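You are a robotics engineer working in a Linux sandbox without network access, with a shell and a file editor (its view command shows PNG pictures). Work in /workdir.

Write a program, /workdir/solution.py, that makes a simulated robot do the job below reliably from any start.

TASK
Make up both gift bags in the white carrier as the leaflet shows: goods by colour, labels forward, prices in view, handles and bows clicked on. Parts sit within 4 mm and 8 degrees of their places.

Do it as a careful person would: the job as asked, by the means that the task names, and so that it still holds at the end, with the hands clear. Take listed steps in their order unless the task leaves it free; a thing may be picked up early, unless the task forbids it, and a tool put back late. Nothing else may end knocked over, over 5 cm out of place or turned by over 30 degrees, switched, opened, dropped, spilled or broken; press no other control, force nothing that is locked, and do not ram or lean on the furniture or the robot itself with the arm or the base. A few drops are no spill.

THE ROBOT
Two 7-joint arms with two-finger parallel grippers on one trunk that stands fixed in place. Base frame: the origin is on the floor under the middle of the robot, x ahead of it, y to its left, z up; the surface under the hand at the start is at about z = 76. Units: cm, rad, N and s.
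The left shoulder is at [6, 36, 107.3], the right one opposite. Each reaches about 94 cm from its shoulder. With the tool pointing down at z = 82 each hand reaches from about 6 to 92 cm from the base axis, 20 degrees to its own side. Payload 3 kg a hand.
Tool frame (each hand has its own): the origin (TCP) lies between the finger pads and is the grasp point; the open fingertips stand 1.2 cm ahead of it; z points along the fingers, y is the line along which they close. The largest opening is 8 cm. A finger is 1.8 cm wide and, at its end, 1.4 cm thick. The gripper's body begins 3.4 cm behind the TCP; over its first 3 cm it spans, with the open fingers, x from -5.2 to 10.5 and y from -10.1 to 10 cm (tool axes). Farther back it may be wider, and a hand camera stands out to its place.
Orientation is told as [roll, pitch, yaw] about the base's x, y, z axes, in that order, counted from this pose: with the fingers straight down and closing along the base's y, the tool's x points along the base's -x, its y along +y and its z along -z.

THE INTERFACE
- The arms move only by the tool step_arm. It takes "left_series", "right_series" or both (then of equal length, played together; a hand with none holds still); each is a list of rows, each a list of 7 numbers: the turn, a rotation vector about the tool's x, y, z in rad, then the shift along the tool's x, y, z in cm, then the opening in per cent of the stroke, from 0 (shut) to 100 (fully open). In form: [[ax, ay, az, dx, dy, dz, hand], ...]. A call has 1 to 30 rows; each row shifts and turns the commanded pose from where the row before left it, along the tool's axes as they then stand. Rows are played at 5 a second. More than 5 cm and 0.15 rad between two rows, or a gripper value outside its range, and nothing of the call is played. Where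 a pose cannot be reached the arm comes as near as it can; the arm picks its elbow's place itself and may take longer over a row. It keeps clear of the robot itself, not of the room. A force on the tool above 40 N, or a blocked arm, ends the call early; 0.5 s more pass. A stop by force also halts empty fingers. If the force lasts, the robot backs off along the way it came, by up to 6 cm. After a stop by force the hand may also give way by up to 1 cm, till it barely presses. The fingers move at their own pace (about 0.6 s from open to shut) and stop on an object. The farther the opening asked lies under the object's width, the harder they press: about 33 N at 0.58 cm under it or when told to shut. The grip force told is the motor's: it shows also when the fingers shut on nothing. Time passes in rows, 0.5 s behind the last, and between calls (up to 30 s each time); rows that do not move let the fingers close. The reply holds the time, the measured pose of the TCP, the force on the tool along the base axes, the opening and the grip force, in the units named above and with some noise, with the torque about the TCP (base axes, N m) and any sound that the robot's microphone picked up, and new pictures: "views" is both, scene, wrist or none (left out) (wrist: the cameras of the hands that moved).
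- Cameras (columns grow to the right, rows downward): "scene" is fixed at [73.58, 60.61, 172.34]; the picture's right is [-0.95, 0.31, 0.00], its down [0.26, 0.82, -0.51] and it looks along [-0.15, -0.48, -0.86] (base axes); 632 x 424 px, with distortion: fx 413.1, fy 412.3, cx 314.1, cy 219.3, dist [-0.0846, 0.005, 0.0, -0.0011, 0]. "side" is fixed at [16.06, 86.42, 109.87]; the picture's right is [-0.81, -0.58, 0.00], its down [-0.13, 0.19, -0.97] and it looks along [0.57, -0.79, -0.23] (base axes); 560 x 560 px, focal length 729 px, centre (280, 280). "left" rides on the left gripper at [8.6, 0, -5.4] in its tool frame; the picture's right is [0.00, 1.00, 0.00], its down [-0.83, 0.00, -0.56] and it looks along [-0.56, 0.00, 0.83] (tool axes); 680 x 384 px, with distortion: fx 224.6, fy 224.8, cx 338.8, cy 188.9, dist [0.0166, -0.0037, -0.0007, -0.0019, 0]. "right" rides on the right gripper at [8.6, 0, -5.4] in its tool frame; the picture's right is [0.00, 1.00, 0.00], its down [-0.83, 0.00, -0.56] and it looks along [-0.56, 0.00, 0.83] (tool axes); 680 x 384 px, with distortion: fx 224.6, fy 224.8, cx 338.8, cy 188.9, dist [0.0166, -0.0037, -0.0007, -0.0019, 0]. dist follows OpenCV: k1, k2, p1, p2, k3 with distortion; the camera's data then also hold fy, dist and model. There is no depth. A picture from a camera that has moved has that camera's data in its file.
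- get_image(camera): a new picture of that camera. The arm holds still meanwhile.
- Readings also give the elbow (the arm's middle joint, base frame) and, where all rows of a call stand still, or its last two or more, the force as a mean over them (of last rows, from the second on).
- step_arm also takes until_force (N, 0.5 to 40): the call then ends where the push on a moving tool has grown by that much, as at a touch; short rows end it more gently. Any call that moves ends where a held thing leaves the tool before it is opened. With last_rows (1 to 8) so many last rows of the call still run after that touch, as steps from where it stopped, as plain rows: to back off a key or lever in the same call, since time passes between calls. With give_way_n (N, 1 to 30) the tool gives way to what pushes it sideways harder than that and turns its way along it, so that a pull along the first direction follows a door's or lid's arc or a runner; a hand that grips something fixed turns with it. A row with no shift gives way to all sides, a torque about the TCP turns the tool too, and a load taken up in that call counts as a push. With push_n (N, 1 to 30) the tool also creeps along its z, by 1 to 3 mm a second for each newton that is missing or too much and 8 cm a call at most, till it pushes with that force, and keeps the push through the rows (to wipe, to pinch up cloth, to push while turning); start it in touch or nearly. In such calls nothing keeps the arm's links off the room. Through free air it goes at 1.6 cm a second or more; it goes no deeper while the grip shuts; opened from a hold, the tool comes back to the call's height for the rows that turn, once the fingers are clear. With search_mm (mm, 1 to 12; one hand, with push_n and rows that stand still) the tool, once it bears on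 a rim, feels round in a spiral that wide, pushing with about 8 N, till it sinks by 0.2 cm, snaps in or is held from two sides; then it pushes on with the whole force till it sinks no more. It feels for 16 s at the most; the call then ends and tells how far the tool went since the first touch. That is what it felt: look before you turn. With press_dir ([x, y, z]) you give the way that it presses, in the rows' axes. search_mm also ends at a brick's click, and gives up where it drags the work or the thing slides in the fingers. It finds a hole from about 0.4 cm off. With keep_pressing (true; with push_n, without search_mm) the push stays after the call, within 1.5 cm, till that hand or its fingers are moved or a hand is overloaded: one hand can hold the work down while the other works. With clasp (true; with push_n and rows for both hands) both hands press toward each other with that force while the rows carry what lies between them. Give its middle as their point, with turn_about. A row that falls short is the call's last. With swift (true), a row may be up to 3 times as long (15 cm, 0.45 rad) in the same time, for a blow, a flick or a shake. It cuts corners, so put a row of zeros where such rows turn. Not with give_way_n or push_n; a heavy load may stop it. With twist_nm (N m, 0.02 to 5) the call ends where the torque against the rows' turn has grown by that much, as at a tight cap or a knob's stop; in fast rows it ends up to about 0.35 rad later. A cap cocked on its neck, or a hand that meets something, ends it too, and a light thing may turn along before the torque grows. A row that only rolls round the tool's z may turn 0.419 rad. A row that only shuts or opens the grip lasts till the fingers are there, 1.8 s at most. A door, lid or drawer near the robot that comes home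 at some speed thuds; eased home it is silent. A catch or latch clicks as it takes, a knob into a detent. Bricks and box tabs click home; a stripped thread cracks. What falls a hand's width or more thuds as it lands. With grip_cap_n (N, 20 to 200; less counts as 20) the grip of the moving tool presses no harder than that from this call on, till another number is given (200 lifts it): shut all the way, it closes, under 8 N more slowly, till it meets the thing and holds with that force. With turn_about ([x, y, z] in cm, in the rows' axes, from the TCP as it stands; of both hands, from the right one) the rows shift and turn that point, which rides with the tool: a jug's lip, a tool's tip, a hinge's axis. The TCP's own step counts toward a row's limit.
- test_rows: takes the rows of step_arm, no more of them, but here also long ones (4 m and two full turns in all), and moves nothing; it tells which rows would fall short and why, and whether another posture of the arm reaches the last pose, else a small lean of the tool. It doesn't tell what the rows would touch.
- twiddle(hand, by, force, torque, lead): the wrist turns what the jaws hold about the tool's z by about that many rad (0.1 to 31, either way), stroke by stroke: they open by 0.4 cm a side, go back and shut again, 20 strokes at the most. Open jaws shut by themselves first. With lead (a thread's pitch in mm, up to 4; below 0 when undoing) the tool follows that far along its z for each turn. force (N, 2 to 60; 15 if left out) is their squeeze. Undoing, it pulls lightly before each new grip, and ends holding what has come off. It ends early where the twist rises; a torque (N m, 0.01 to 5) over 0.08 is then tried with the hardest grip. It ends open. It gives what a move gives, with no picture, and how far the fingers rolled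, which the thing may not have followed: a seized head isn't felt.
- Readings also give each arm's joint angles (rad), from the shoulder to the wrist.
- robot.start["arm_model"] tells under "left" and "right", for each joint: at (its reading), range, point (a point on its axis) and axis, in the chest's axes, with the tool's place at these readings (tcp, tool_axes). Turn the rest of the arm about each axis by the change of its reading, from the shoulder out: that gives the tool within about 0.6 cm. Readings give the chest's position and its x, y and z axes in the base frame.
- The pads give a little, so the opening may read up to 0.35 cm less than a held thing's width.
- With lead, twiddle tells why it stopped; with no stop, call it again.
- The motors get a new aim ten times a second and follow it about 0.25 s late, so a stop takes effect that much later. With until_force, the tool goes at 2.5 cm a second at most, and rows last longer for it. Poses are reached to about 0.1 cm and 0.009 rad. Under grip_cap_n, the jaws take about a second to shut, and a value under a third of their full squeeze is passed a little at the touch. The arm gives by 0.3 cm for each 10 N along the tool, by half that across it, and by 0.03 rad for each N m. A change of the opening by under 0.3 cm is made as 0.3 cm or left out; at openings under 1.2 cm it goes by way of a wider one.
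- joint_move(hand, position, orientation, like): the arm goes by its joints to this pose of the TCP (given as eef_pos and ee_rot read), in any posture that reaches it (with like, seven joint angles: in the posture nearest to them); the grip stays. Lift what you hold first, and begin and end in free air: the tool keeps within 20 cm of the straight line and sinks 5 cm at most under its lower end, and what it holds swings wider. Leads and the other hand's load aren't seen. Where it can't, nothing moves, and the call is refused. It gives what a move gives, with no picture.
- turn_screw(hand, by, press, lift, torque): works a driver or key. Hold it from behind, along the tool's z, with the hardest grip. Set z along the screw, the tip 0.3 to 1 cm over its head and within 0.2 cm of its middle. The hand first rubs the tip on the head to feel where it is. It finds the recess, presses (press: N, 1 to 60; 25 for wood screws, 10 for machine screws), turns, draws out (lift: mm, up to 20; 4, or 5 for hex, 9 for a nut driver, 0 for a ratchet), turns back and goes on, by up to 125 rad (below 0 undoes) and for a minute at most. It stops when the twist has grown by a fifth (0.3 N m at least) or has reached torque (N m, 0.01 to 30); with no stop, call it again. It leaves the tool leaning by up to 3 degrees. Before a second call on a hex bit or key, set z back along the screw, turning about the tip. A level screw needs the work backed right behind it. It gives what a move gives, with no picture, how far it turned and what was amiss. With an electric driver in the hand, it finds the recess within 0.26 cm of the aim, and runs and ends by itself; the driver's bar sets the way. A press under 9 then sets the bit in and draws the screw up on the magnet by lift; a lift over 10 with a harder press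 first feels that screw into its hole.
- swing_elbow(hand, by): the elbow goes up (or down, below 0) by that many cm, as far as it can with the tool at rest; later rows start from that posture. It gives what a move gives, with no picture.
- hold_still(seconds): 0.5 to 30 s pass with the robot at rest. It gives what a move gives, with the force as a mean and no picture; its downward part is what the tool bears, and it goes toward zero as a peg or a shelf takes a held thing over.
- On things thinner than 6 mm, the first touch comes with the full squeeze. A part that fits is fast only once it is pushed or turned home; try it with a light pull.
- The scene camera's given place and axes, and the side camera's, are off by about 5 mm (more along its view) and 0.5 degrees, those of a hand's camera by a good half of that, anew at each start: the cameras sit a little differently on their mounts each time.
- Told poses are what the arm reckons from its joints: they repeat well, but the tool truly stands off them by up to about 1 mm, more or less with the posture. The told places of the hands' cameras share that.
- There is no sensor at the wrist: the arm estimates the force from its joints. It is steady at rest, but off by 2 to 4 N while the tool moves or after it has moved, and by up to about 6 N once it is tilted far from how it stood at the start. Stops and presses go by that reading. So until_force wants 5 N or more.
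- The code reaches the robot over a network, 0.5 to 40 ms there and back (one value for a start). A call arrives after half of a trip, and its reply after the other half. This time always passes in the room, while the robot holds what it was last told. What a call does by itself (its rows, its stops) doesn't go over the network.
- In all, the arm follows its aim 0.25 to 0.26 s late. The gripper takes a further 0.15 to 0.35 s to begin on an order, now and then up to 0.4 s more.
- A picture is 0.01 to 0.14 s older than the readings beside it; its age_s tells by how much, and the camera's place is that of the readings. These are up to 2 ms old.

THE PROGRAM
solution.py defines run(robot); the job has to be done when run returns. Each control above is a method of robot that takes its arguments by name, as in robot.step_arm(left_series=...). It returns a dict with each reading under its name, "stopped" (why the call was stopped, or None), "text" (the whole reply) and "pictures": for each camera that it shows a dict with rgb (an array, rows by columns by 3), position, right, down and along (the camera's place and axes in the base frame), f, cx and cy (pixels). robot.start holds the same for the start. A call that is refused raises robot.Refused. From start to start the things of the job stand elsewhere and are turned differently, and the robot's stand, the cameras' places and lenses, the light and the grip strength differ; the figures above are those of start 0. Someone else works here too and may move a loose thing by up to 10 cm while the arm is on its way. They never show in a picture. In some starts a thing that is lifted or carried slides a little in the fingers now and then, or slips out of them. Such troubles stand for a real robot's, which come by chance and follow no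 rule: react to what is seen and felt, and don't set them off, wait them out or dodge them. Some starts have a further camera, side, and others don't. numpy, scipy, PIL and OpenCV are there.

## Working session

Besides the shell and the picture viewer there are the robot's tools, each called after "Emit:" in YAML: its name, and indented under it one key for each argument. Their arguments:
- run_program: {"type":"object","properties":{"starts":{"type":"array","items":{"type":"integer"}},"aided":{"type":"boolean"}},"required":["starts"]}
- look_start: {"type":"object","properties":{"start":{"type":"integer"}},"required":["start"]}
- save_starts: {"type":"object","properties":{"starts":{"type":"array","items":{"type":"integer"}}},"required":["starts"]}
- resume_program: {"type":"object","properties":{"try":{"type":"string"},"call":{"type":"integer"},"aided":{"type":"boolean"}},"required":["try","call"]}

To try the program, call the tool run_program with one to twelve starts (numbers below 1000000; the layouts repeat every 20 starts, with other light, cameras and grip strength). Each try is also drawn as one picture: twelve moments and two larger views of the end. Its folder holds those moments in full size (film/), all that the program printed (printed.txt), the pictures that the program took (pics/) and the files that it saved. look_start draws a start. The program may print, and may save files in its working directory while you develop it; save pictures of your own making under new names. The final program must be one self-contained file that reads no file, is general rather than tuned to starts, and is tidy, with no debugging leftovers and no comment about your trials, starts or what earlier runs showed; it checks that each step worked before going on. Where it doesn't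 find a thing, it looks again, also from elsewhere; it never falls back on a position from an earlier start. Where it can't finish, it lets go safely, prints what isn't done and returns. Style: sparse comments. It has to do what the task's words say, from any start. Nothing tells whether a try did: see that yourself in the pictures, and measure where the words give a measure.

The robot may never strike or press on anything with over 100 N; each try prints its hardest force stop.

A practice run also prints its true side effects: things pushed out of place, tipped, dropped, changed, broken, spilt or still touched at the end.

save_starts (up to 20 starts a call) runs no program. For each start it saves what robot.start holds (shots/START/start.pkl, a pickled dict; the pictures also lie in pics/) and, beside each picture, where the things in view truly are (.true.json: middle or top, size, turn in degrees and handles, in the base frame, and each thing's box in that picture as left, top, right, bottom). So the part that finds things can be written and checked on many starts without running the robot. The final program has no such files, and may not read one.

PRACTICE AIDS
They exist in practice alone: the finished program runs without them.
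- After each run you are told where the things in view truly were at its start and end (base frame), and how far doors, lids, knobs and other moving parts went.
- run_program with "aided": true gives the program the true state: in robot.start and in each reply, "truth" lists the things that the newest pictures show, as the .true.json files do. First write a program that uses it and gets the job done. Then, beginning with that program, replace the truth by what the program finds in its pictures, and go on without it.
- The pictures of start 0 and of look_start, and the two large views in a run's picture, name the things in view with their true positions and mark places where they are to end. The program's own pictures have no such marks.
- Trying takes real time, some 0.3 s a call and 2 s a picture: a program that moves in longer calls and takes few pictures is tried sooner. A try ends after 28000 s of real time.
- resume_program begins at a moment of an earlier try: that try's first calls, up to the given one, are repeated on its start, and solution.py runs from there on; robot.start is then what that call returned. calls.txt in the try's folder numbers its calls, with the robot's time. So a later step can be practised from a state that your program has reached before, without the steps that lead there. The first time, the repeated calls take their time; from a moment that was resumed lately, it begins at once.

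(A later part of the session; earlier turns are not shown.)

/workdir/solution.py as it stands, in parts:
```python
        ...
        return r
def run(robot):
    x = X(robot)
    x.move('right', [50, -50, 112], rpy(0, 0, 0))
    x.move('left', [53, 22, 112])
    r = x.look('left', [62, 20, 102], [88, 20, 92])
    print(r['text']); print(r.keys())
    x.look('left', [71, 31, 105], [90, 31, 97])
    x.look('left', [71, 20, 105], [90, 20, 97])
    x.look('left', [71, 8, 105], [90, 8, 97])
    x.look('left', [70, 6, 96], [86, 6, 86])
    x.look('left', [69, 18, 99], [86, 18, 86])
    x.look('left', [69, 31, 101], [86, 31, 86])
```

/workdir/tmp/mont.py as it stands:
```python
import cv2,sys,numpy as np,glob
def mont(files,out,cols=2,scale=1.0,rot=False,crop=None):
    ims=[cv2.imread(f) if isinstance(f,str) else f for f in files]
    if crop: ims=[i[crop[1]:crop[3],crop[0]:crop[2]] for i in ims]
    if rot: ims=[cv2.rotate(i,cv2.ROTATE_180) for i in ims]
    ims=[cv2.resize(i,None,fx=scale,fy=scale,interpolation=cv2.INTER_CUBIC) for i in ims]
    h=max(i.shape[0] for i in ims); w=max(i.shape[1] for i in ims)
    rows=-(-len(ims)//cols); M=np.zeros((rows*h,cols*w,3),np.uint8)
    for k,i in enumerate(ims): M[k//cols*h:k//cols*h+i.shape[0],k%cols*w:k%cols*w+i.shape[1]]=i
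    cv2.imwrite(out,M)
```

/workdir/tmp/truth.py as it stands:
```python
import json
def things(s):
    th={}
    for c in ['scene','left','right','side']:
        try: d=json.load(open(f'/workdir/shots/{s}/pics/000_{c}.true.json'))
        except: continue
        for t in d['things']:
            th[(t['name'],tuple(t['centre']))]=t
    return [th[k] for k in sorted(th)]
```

View /workdir/tmp/a.png

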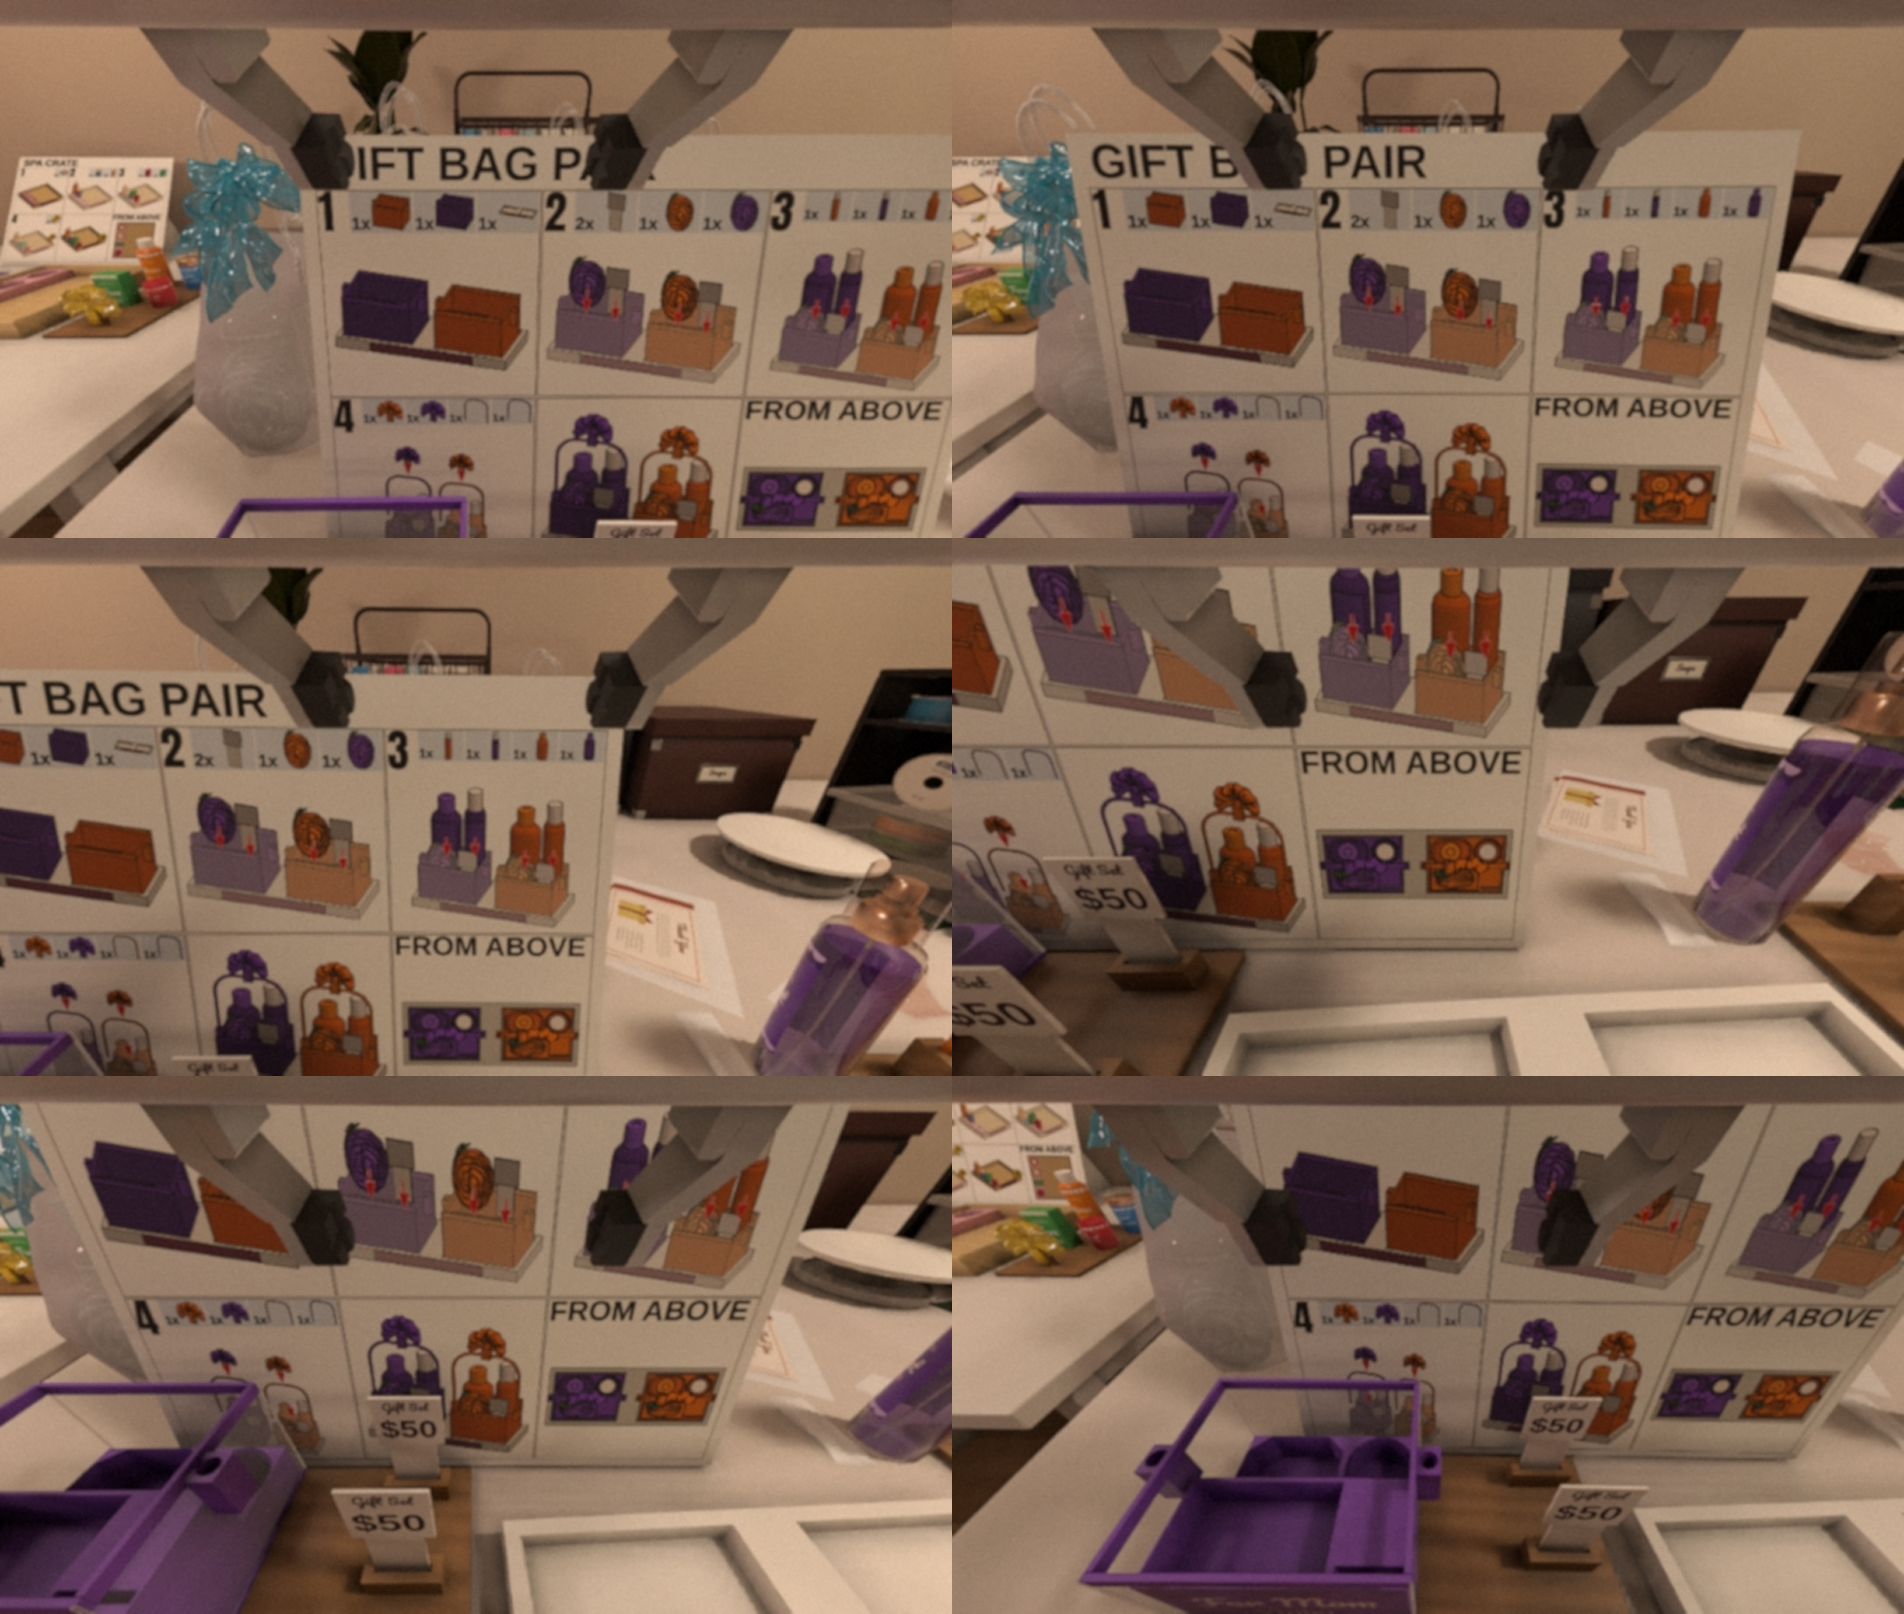

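```bash
cd /workdir
cat > src/a_geom.py <<'E'
import cv2
import numpy as np
from scipy.spatial.transform import Rotation

HANDS = ("left", "right")
TABLE = 76.0
EX, EY, EZ = np.eye(3)


# ---------------------------------------------------------------- frames

def frame(p=(0, 0, 0), R=None):
    T = np.eye(4)
    T[:3, 3] = p
    if R is not None:
        T[:3, :3] = R
    return T


def shift(x=0.0, y=0.0, z=0.0):
    return frame((x, y, z))


def spin(vector):
    return cv2.Rodrigues(np.asarray(vector, float))[0]


def turn(axis, degrees):
    return frame(R=spin(np.asarray(axis, float) * np.radians(degrees)))


def twist(x):
    return frame(x[:3], spin(x[3:]))


def inv(T):
    return frame(-T[:3, :3].T @ T[:3, 3], T[:3, :3].T)


def apply(T, points):
    return np.asarray(points, float) @ T[:3, :3].T + T[:3, 3]


def moved(T, by):
    return frame(T[:3, 3] + by, T[:3, :3])


def rotvec(R):
    return Rotation.from_matrix(R[..., :3, :3]).as_rotvec()


def apart(A, B):
    """Distance (cm) and angle (degrees) between two frames."""
    return np.linalg.norm(A[:3, 3] - B[:3, 3]), np.degrees(np.linalg.norm(rotvec(inv(A) @ B)))


def unit(v):
    v = np.asarray(v, float)
    return v / np.maximum(np.linalg.norm(v, axis=-1, keepdims=True), 1e-9)


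def heading(v):
    return np.degrees(np.arctan2(v[1], v[0]))


def upright(x, y, z, yaw):
    return shift(x, y, z) @ turn(EZ, yaw)


DOWN = turn(EY, 180)


# ---------------------------------------------------------------- arm kinematics

SHOULDER = {"left": np.array([6.0, 36.0, 107.3]), "right": np.array([6.0, -36.0, 107.3])}
JOINT_SIGN = {"left": np.array([-1.0, 1, -1, 1, -1, 1, -1]), "right": np.ones(7)}
JOINT_LOW = np.array([-2.862, -1.728, -2.862, 0.47, -2.862, -0.576, -3.648])
JOINT_HIGH = np.array([2.862, 1.728, 2.862, 3.037, 2.862, 3.124, 2.077])
LINKS = np.array([[0, 0, 0], [0, 0, 0], [8.25, 0, 31.6], [-8.25, 0, 38.4], [0, 0, 0], [-8.8, 0, 20.7], [0, 0, 0]])
LEVER = 30.0


def chain(hand, q):
    """Tool frames, joint points and joint axes for a batch of postures."""
    n = len(q)
    R, p = np.tile(np.eye(3), (n, 1, 1)), np.tile(SHOULDER[hand], (n, 1))
    points, axes = np.empty((n, 7, 3)), np.empty((n, 7, 3))
    a = q * JOINT_SIGN[hand]
    cos, sin = np.cos(a)[..., None], np.sin(a)[..., None]
    for j in range(7):
        k, u, v = (1, 2, 0) if j % 2 else (2, 0, 1)
        points[:, j], axes[:, j] = p, R[:, :, k] * JOINT_SIGN[hand][j]
        R[:, :, u], R[:, :, v] = (cos[:, j] * R[:, :, u] + sin[:, j] * R[:, :, v],
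                                  cos[:, j] * R[:, :, v] - sin[:, j] * R[:, :, u])
        p = p + R @ LINKS[j]
    T = np.tile(np.eye(4), (n, 1, 1))
    T[:, :3, :3], T[:, :3, 3] = R, p
    return T, points, axes


def solve_arm(hand, goals, q, rounds=40, margin=0.06):
    """Damped least squares from postures q; returns the postures and which goals they meet."""
    q = np.array(q, float)
    low, high = JOINT_LOW + margin, JOINT_HIGH - margin
    for i in range(rounds + 1):
        T, points, axes = chain(hand, q)
        error = np.hstack([(goals[:, :3, 3] - T[:, :3, 3]) / LEVER,
                           rotvec(goals[:, :3, :3] @ T[:, :3, :3].transpose(0, 2, 1))])
        size = np.linalg.norm(error, axis=1)
        if i == rounds or (i > 1 and size.max() < 1e-3):
            break
        J = np.concatenate([np.cross(axes, T[:, None, :3, 3] - points) / LEVER, axes], 2).transpose(0, 2, 1)
        wish = (np.clip(low + 0.4 - q, 0, None) - np.clip(q - high + 0.4, 0, None)) * 0.3
        wish[:, 2] -= 0.05 * q[:, 2]
        wish *= i < rounds - 3
        back = J.transpose(0, 2, 1) @ np.linalg.inv(J @ J.transpose(0, 2, 1) + 2e-3 * np.eye(6))
        step = wish + (back @ (error - (J @ wish[..., None])[..., 0])[..., None])[..., 0]
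        q = np.clip(q + step / np.maximum(1, np.abs(step).max(1, keepdims=True) / 0.4), low, high)
    return q, size < 4e-3


def postures(hand, goals):
    """Elbow-up postures for a batch of tool frames, and which of them are within reach."""
    goals = np.asarray(goals)
    side = JOINT_SIGN[hand][0]
    offset = goals[:, :3, 3] - 20.7 * goals[:, :3, 2] - SHOULDER[hand]
    q = np.tile([0.0, 0.35, 0.0, 1.7, 0.0, 1.1, 0.0], (len(goals), 1))
    q[:, 0] = np.arctan2(offset[:, 1], offset[:, 0]) * side
    change = Rotation.from_matrix(chain(hand, q)[0][:, :3, :3].transpose(0, 2, 1) @ goals[:, :3, :3]).as_quat()
    roll = 2 * np.arctan2(change[:, 2], change[:, 3]) * side
    q[:, 6] = np.clip((roll + 0.785 + np.pi) % (2 * np.pi) - np.pi - 0.785, JOINT_LOW[6], JOINT_HIGH[6])
    return solve_arm(hand, goals, q)
E
cat > src/x_explore.py <<'E'
import pickle
CAM = frame([8.6, 0, -5.4], np.array([[0, 1, 0], [-0.8264, 0, -0.5632], [-0.5632, 0, 0.8264]]).T)
def boxpts(lo, hi, d=1.0):
    g = [np.linspace(a, b, max(2, int(np.ceil((b - a) / d)) + 1)) for a, b in zip(lo, hi)]
    P = np.stack(np.meshgrid(*g, indexing='ij'), -1).reshape(-1, 3)
    return P[((P == lo) | (P == hi)).any(1)]
HP = np.vstack([boxpts([-3.5, -10.2, -10], [3.5, 10.2, -3.4]), boxpts([3.5, -2, -11], [10.6, 2, -3.4]), boxpts([-1, -6.6, -3.4], [1, 6.6, 1.2]), boxpts([-7, -7, -25], [9, 7, -10], 2)])
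def obstacles(truth):
    obs = []
    for t in truth:
        c, s = np.array(t['centre']), np.array(t['size']) / 2
        if 'leaflet' in t['name']: continue
        if t['tilt'] > 20:
            s = np.array([s.max(), s.max(), (t['foot_top_z'][1] - t['foot_top_z'][0]) / 2])
        obs.append((inv(upright(*c, t['yaw'])), s))
    obs.append((inv(shift(100, 0, 56)), np.array([48, 80, 20])))
    return obs
def clearance(T, obs):
    P = apply(T, HP); m = 99
    for A, s in obs:
        d = np.abs(apply(A, P)) - s
        m = min(m, (np.linalg.norm(np.maximum(d, 0), axis=1) + np.minimum(d.max(1), 0)).min())
    return m
def interp(A, B, rv=None, v=4.5, w=0.14):
    if rv is None: rv = rotvec(inv(A) @ B)
    n = int(max(1, np.ceil(np.linalg.norm(A[:3, 3] - B[:3, 3]) / v), np.ceil(np.linalg.norm(rv) / w)))
    return [frame(A[:3, 3] + (B[:3, 3] - A[:3, 3]) * i / n, A[:3, :3] @ spin(rv * i / n)) for i in range(1, n + 1)]
class X:
    def __init__(s, robot, obs=()):
        s.r = robot; s.last = robot.start; s.open = {h: 100.0 for h in HANDS}; s.obs = obs; s.shots = []
    def pose(s, h):
        return frame(s.last[h + '_eef_pos'], Rotation.from_euler('xyz', s.last[h + '_ee_rot']).as_matrix() @ DOWN[:3, :3])
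    def play(s, h, path, still=0, **kw):
        rows = []; A = s.pose(h)
        for B in path:
            D = inv(A) @ B; rows.append([*rotvec(D), *D[:3, 3], s.open[h]]); A = B
        rows += [[0] * 6 + [s.open[h]]] * still
        for i in range(0, len(rows), 30):
            s.last = s.r.step_arm(**{h + '_series': [[float(x) for x in r] for r in rows[i:i + 30]]}, **kw)
            if s.last['stopped']: print('STOP', s.last['stopped']); break
        if path: print(h, np.round(s.pose(h)[:3, 3], 2), 'err %.2f %.2f' % apart(s.pose(h), path[-1]), 'F', s.last[h + '_ft_force'], 'w', s.last[h + '_grip_width'], 'q', np.round(s.last[h + '_joint angles'], 2))
    def line(s, h, B, v=4.5, w=0.14, **kw):
        s.play(h, interp(s.pose(h), B, v=v, w=w), **kw)
    def grip(s, h, g, **kw):
        s.open[h] = g; s.play(h, [], still=2, **kw)
        print(h, 'grip', s.last[h + '_grip_width'], s.last[h + '_grasp_force'], s.last[h + '_ft_force'], np.round(s.pose(h)[:3, 3], 2))
    def track(s, h, path):
        q = np.array([s.last[h + '_joint angles']])
        for T in path:
            q, ok = solve_arm(h, T[None], q, 10)
            if not ok[0] or clearance(T, s.obs) < 1.0: return None
        return q[0]
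    def go(s, h, B, **kw):
        A = s.pose(h); rv = rotvec(inv(A) @ B)
        rvs = [rv] + ([rv - 2 * np.pi * unit(rv)] if np.linalg.norm(rv) > 1 else [])
        for z in (None, 100, 106, 114):
            for r in rvs:
                if z is None: path = interp(A, B, r)
                else:
                    A2, B2 = moved(A, [-(z > 110) * 8, 0, max(0, z - A[2, 3])]), moved(B, [-(z > 110) * 8, 0, max(0, z - B[2, 3])])
                    path = interp(A, A2) + interp(A2, B2, r) + interp(B2, B)
                q = s.track(h, path)
                if q is not None:
                    s.play(h, path, **kw); print('   predicted', np.round(q, 2)); return True
        return False
    def snap(s, h, tag):
        r = s.r.get_image(camera=h)
        s.shots.append(dict(tag=tag, hand=h, pic=r['pictures'][h], T=s.pose(h), q=s.last[h + '_joint angles'], w=s.last[h + '_grip_width'], truth=r.get('truth')))
    def view(s, h, target, az, el, dist, flip, tag, aim=0):
        a = np.array([np.cos(np.radians(az)) * np.cos(np.radians(el)), np.sin(np.radians(az)) * np.cos(np.radians(el)), -np.sin(np.radians(el))])
        r = np.array([-np.sin(np.radians(az)), np.cos(np.radians(az)), 0]) * (-1 if flip else 1)
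        for extra in (0, 2, 4, 7):
          for aim in (0, 12, 22):
            C = frame(np.array(target) - a * (dist + extra), np.array([r, np.cross(a, r), a]).T) @ turn(EX, -aim)
            T = C @ inv(CAM)
            if clearance(T, s.obs) > 1.2 and postures(h, [T])[1][0] and s.go(h, T, still=2):
                s.snap(h, '%s az%d el%d d%d f%d' % (tag, az, el, dist + extra, flip)); return True
        print('no view', tag, az, el, flip)
    def save(s):
        pickle.dump(s.shots, open('shots.pkl', 'wb'))
def leaflet_obs(dx, dy):
    return [(inv(shift(83.4 + dx, 20 + dy, 76) @ turn(EY, 10) @ shift(3, 0, 15)), np.array([3, 21, 15.5]))]
E
python3 - <<'E'
import json,sys
sys.path.insert(0,'/workdir/tmp')
from truth import things
open('/workdir/src/e2.py','w').write('TRUTH='+repr(things(0))+'''
def run(robot):
    x = X(robot, obstacles(TRUTH) + leaflet_obs(0, 0))
    x.line('right', upright(50, -55, 112, 0) @ DOWN)
    for az, el, flip in [(0, 80, 0), (0, 55, 0), (0, 25, 0), (-60, 50, 0), (-90, 20, 1), (-60, 15, 1), (0, 10, 1), (60, 70, 0), (100, 88, 0), (160, 70, 0)]:
        x.view('left', [62.9, 43.7, 83], az, el, 15, flip, 'otote')
    for az, el, flip in [(0, 88, 0), (90, 80, 0), (-90, 80, 0)]:
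        x.view('left', [77.4, 37.7, 83], az, el, 14, flip, 'ptote')
    for az, el, flip in [(0, 80, 0), (0, 40, 0), (0, 8, 1), (45, 20, 1), (85, 15, 1), (90, 50, 0), (140, 50, 0), (180, 60, 0), (-90, 55, 0)]:
        x.view('left', [61.1, 22.7, 82], az, el, 12, flip, 'pouf')
    for az, el, flip in [(0, 70, 0), (30, 30, 0), (80, 25, 1), (90, 70, 0)]:
        x.view('left', [78, 22, 82], az, el, 12, flip, 'flag')
    for az, el, flip in [(0, 80, 0), (0, 45, 0), (-90, 75, 0), (0, 15, 1)]:
        x.view('left', [72.5, 3, 77], az, el, 17, flip, 'carrier')
    x.go('left', upright(50, 45, 112, 0) @ DOWN)
    for az, el, flip in [(0, 80, 0), (0, 50, 0), (45, 50, 0), (90, 60, 0), (150, 60, 0), (-60, 50, 0), (0, 10, 1), (-45, 15, 1), (45, 15, 1)]:
        x.view('right', [56.9, -16.1, 77.5], az, el, 11, flip, 'pbow')
    for az, el, flip in [(0, 85, 0), (0, 50, 0), (-45, 50, 0), (-90, 50, 0), (-20, 15, 1), (-55, 15, 1), (-90, 15, 1), (-130, 30, 1), (170, 60, 0), (90, 70, 0)]:
        x.view('right', [70, -25.3, 81], az, el, 11, flip, 'obow')
    for az, el, flip in [(0, 60, 0), (-30, 30, 0), (-70, 30, 1), (0, 85, 0)]:
        x.view('right', [82, -33.5, 87], az, el, 18, flip, 'handle')
    for az, el, flip in [(0, 15, 0), (0, 5, 1), (45, 10, 1), (80, 10, 1), (-45, 10, 1), (0, 50, 0), (0, 85, 0)]:
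        x.view('right', [61, -38, 88], az, el, 18, flip, 'bottles')
    x.save()
''')
E
cat src/a_geom.py src/x_explore.py src/e2.py > solution.py; python3 - <<'E'
exec(open('/workdir/solution.py').read())
import pickle,time
d=pickle.load(open('/workdir/shots/0/start.pkl','rb'))
for h in HANDS:
    T=chain(h,np.array([d[h+'_joint angles']]))[0][0]; print(T.round(3), d[h+'_eef_pos'])
    t=time.time(); print(postures(h,[T]),time.time()-t)
E
```

```text
[[-1.00000e+00 -2.00000e-03 -2.00000e-03  5.33730e+01]
 [-2.00000e-03  1.00000e+00  0.00000e+00  2.23370e+01]
 [ 2.00000e-03  0.00000e+00 -1.00000e+00  1.02418e+02]
 [ 0.00000e+00  0.00000e+00  0.00000e+00  1.00000e+00]] [53.4, 22.24, 102.51]
(array([[ 2.80550215e-01, -1.05437986e-01,  1.11236758e-04,
         2.32020762e+00,  6.01553992e-04,  9.28834727e-01,
         2.82555405e-01]]), array([ True])) 0.001615762710571289
[[ -1.     -0.      0.     66.225]
 [ -0.      1.      0.    -18.392]
 [ -0.      0.     -1.    104.945]
 [  0.      0.      0.      1.   ]] [66.19, -18.4, 104.92]
(array([[2.84246769e-01, 2.56310519e-01, 1.04684008e-04, 1.78709312e+00,
        3.66004694e-04, 1.09779851e+00, 2.84078787e-01]]), array([ True])) 0.0008411407470703125
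```

Emit:
run_program:
  starts: [0]
  aided: true

```text
start 0: the program ran to its end; ended at 173 s after 84 calls; force stops 0; side effects: none; picture: runs/004_start0/film.png
truly, at the start (base frame, cm): white bag carrier middle [72.5, -0.7, 77.2], turned -87.0 degrees; purple gift tote middle [77.4, 37.7, 81.5], turned -90.0 degrees; violet shower gel middle [61.8, -42.9, 85.3], turned -90.0 degrees; violet body mist middle [86.1, -17.3, 85.7], turned 94.0 degrees; purple rose pouf middle [61.1, 22.7, 81.4], turned -90.0 degrees; price flag middle [75.7, 22.0, 81.5], turned -90.0 degrees; orange gift tote middle [62.9, 43.7, 81.5], turned -76.0 degrees; citrus shower gel middle [74.1, -43.1, 85.3], turned -137.0 degrees; citrus body mist middle [59.8, -33.9, 86.5], turned -38.0 degrees; orange rose pouf middle [68.7, 22.7, 81.4], turned -90.0 degrees; price flag middle [81.2, 22.0, 81.5], turned -90.0 degrees; purple tote handle middle [79.8, -33.5, 85.0], turned -90.0 degrees; purple clip bow middle [56.9, -16.1, 77.3], turned -105.0 degrees; orange tote handle middle [85.3, -33.5, 85.0], turned -90.0 degrees; orange clip bow middle [70.0, -25.3, 80.9], turned -90.0 degrees; bag board middle [70.5, 31.5, 77.5], turned -90.0 degrees
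truly, at the end (base frame, cm): white bag carrier middle [72.5, -0.7, 77.2], turned -87.0 degrees; purple gift tote middle [77.4, 37.7, 81.5], turned -90.0 degrees; violet shower gel middle [61.8, -42.9, 85.3], turned -90.0 degrees; violet body mist middle [86.1, -17.3, 85.7], turned 94.0 degrees; purple rose pouf middle [61.1, 22.7, 81.4], turned -90.0 degrees; price flag middle [75.7, 22.0, 81.5], turned -90.0 degrees; orange gift tote middle [62.9, 43.7, 81.5], turned -76.0 degrees; citrus shower gel middle [74.1, -43.1, 85.3], turned -137.0 degrees; citrus body mist middle [59.8, -33.9, 86.5], turned -38.0 degrees; orange rose pouf middle [68.7, 22.7, 81.4], turned -90.0 degrees; price flag middle [81.2, 22.0, 81.5], turned -90.0 degrees; purple tote handle middle [79.8, -33.5, 85.0], turned -90.0 degrees; purple clip bow middle [56.9, -16.1, 77.3], turned -105.0 degrees; orange tote handle middle [85.3, -33.5, 85.0], turned -90.0 degrees; orange clip bow middle [70.0, -25.3, 80.9], turned -90.0 degrees; bottle board middle [72.8, -33.5, 78.4], turned -90.0 degrees
.13  0.47  1.6 ]
right [ 49.25 -16.1   72.84] err 0.02 0.24 F [-0.4, 0.0, -2.0] w 7.99 q [ 1.09  1.07 -0.2   2.32 -2.11  1.76  0.3 ]
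   predicted [ 0.86  1.04 -0.04  2.34 -2.25  1.91  0.22]
no view pbow -45 15 1
no view pbow 45 15 1
right [ 76.3  -25.19  92.53] err 0.12 0.18 F [-0.3, 1.7, 0.0] w 7.99 q [ 0.33  0.75 -0.25  1.33  0.2   1.21  0.05]
   predicted [ 0.17  0.73 -0.04  1.34  0.05  1.2   0.12]
no view obow 0 50 0
right [ 68.96 -24.27  94.12] err 0.11 0.18 F [-0.5, 1.2, 0.2] w 7.99 q [ 0.99  0.48 -0.79  2.05 -0.19  0.51  1.24]
   predicted [ 0.84  0.43 -0.63  2.04 -0.35  0.53  1.35]
right [ 70.01 -25.8   91.63] err 0.08 0.39 F [-0.7, 2.1, 0.2] w 7.99 q [ 0.96  0.74 -0.82  1.71  0.05  1.01  1.79]
   predicted [ 0.89  0.69 -0.73  1.72 -0.03  1.    1.84]
no view obow -20 15 1
no view obow -55 15 1
no view obow -90 15 1
no view obow -130 30 1
right [ 70.84 -25.45  90.51] err 0.06 0.19 F [0.3, 0.7, 0.4] w 7.99 q [ 0.12  0.49  0.05  1.85 -0.07  0.73 -2.76]
   predicted [-0.01  0.5   0.19  1.85 -0.17  0.74 -2.69]
right [ 70.06 -19.85  87.12] err 0.07 0.18 F [-0.5, 2.1, -0.1] w 7.99 q [ 0.26  0.57 -0.04  1.8   0.22  0.75 -1.5 ]
   predicted [ 0.26  0.57 -0.04  1.8   0.22  0.75 -1.5 ]
right [ 81.12 -33.55  96.57] err 0.07 0.20 F [0.4, 0.7, 0.9] w 7.99 q [ 0.23  0.86 -0.34  1.06  0.26  1.33 -0.08]
   predicted [ 0.17  0.85 -0.24  1.06  0.18  1.33 -0.04]
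right [ 77.27 -30.76  97.05] err 0.06 0.23 F [-0.2, 2.2, -1.1] w 7.99 q [ 0.89  0.64 -0.85  1.93  0.06  0.25  0.74]
   predicted [ 0.8   0.59 -0.76  1.93 -0.15  0.26  0.89]
right [ 75.41 -15.5   89.6 ] err 0.09 0.33 F [-0.7, 2.4, -1.0] w 7.99 q [ 0.92  1.09 -0.6   1.25 -0.73  1.31 -1.03]
   predicted [ 0.69  1.01 -0.22  1.22 -1.04  1.45 -0.94]
no view handle 0 85 0
right [ 53.61 -37.97  94.05] err 0.14 0.38 F [0.2, -0.3, -0.7] w 7.99 q [ 1.38 -0.39 -1.62  2.53 -2.24  0.17  1.82]
   predicted [-0.85  0.03  0.77  2.84 -0.08 -0.43  0.  ]
no view bottles 0 5 1
right [ 52.48 -46.44  82.8 ] err 0.08 0.29 F [1.6, 0.6, 0.3] w 7.99 q [ 1.15 -1.52 -2.06  2.44  0.57  0.48  0.6 ]
   predicted [ 1.21 -1.42 -2.07  2.42  0.75  0.55  0.48]
no view bottles 80 10 1
no view bottles -45 10 1
right [ 59.3  -38.02  99.32] err 0.07 0.40 F [-0.9, 1.1, 0.9] w 7.99 q [ 1.36 -0.27 -1.43  2.43 -0.54  0.49  0.35]
   predicted [ 1.25 -0.17 -1.31  2.44 -0.32  0.45  0.19]
right [ 66.02 -38.    98.12] err 0.10 0.18 F [-0.7, 1.2, 0.7] w 7.99 q [ 2.31 -0.68 -2.13  1.65 -0.52  1.46  0.3 ]
   predicted [ 2.16 -0.93 -1.82  1.62 -0.79  1.61  0.46]
```

```bash
cd /workdir; ls runs/*; 
```

```text
runs/002_start11:
pics

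runs/003_start0:
calls.txt
film
film.png
pics
printed.txt
solution.py

runs/004_start0:
calls.txt
film
film.png
pics
printed.txt
shots.pkl
solution.py
```

```bash
cd /workdir; grep -c "no view" runs/004_start0/printed.txt; python3 - <<'E'
import pickle,sys,cv2,numpy as np
sys.path.insert(0,'tmp')
from mont import *
S=pickle.load(open('runs/004_start0/shots.pkl','rb'))
for i,s in enumerate(S): print(i,s['tag'],end='; ')
def im(i):
    a=np.ascontiguousarray(S[i]['pic']['rgb'][...,::-1]); 
    if S[i]['tag'].endswith('f0'): a=cv2.rotate(a,cv2.ROTATE_180)
    a=np.clip((a/255.)**0.75*255,0,255).astype(np.uint8)
    cv2.putText(a,str(i),(130,20),0,0.6,(0,255,0),2); return a[:,110:570]
mont([im(i) for i,s in enumerate(S) if 'tote' in s['tag']],'tmp/a.png',4,1.05)
mont([im(i) for i,s in enumerate(S) if 'bow' in s['tag']],'tmp/b.png',4,1.05)
mont([im(i) for i,s in enumerate(S) if 'pouf' in s['tag'] or 'flag' in s['tag']or 'carr' in s['tag']],'tmp/c.png',4,1.05)
mont([im(i) for i,s in enumerate(S) if 'handle' in s['tag'] or 'bott' in s['tag']],'tmp/d.png',4,1.05)
E
```

```text
23
0 otote az0 el80 d15 f0; 1 otote az0 el55 d15 f0; 2 otote az0 el25 d15 f0; 3 otote az-60 el50 d15 f0; 4 otote az60 el70 d15 f0; 5 otote az100 el88 d15 f0; 6 otote az160 el70 d15 f0; 7 pouf az0 el80 d14 f0; 8 pouf az0 el40 d12 f0; 9 pouf az0 el8 d19 f1; 10 pouf az90 el50 d16 f0; 11 pouf az180 el60 d12 f0; 12 pouf az-90 el55 d12 f0; 13 flag az0 el70 d19 f0; 14 flag az30 el30 d14 f0; 15 carrier az0 el80 d17 f0; 16 carrier az0 el45 d17 f0; 17 carrier az-90 el75 d17 f0; 18 pbow az0 el80 d11 f0; 19 pbow az0 el50 d11 f0; 20 pbow az45 el50 d11 f0; 21 pbow az90 el60 d11 f0; 22 pbow az150 el60 d11 f0; 23 pbow az-60 el50 d11 f0; 24 pbow az0 el10 d15 f1; 25 obow az0 el85 d18 f0; 26 obow az-45 el50 d18 f0; 27 obow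 az-90 el50 d15 f0; 28 obow az170 el60 d18 f0; 29 obow az90 el70 d11 f0; 30 handle az0 el60 d18 f0; 31 handle az-30 el30 d18 f0; 32 handle az-70 el30 d25 f1; 33 bottles az0 el15 d18 f0; 34 bottles az45 el10 d18 f1; 35 bottles az0 el50 d18 f0; 36 bottles az0 el85 d18 f0; 
```

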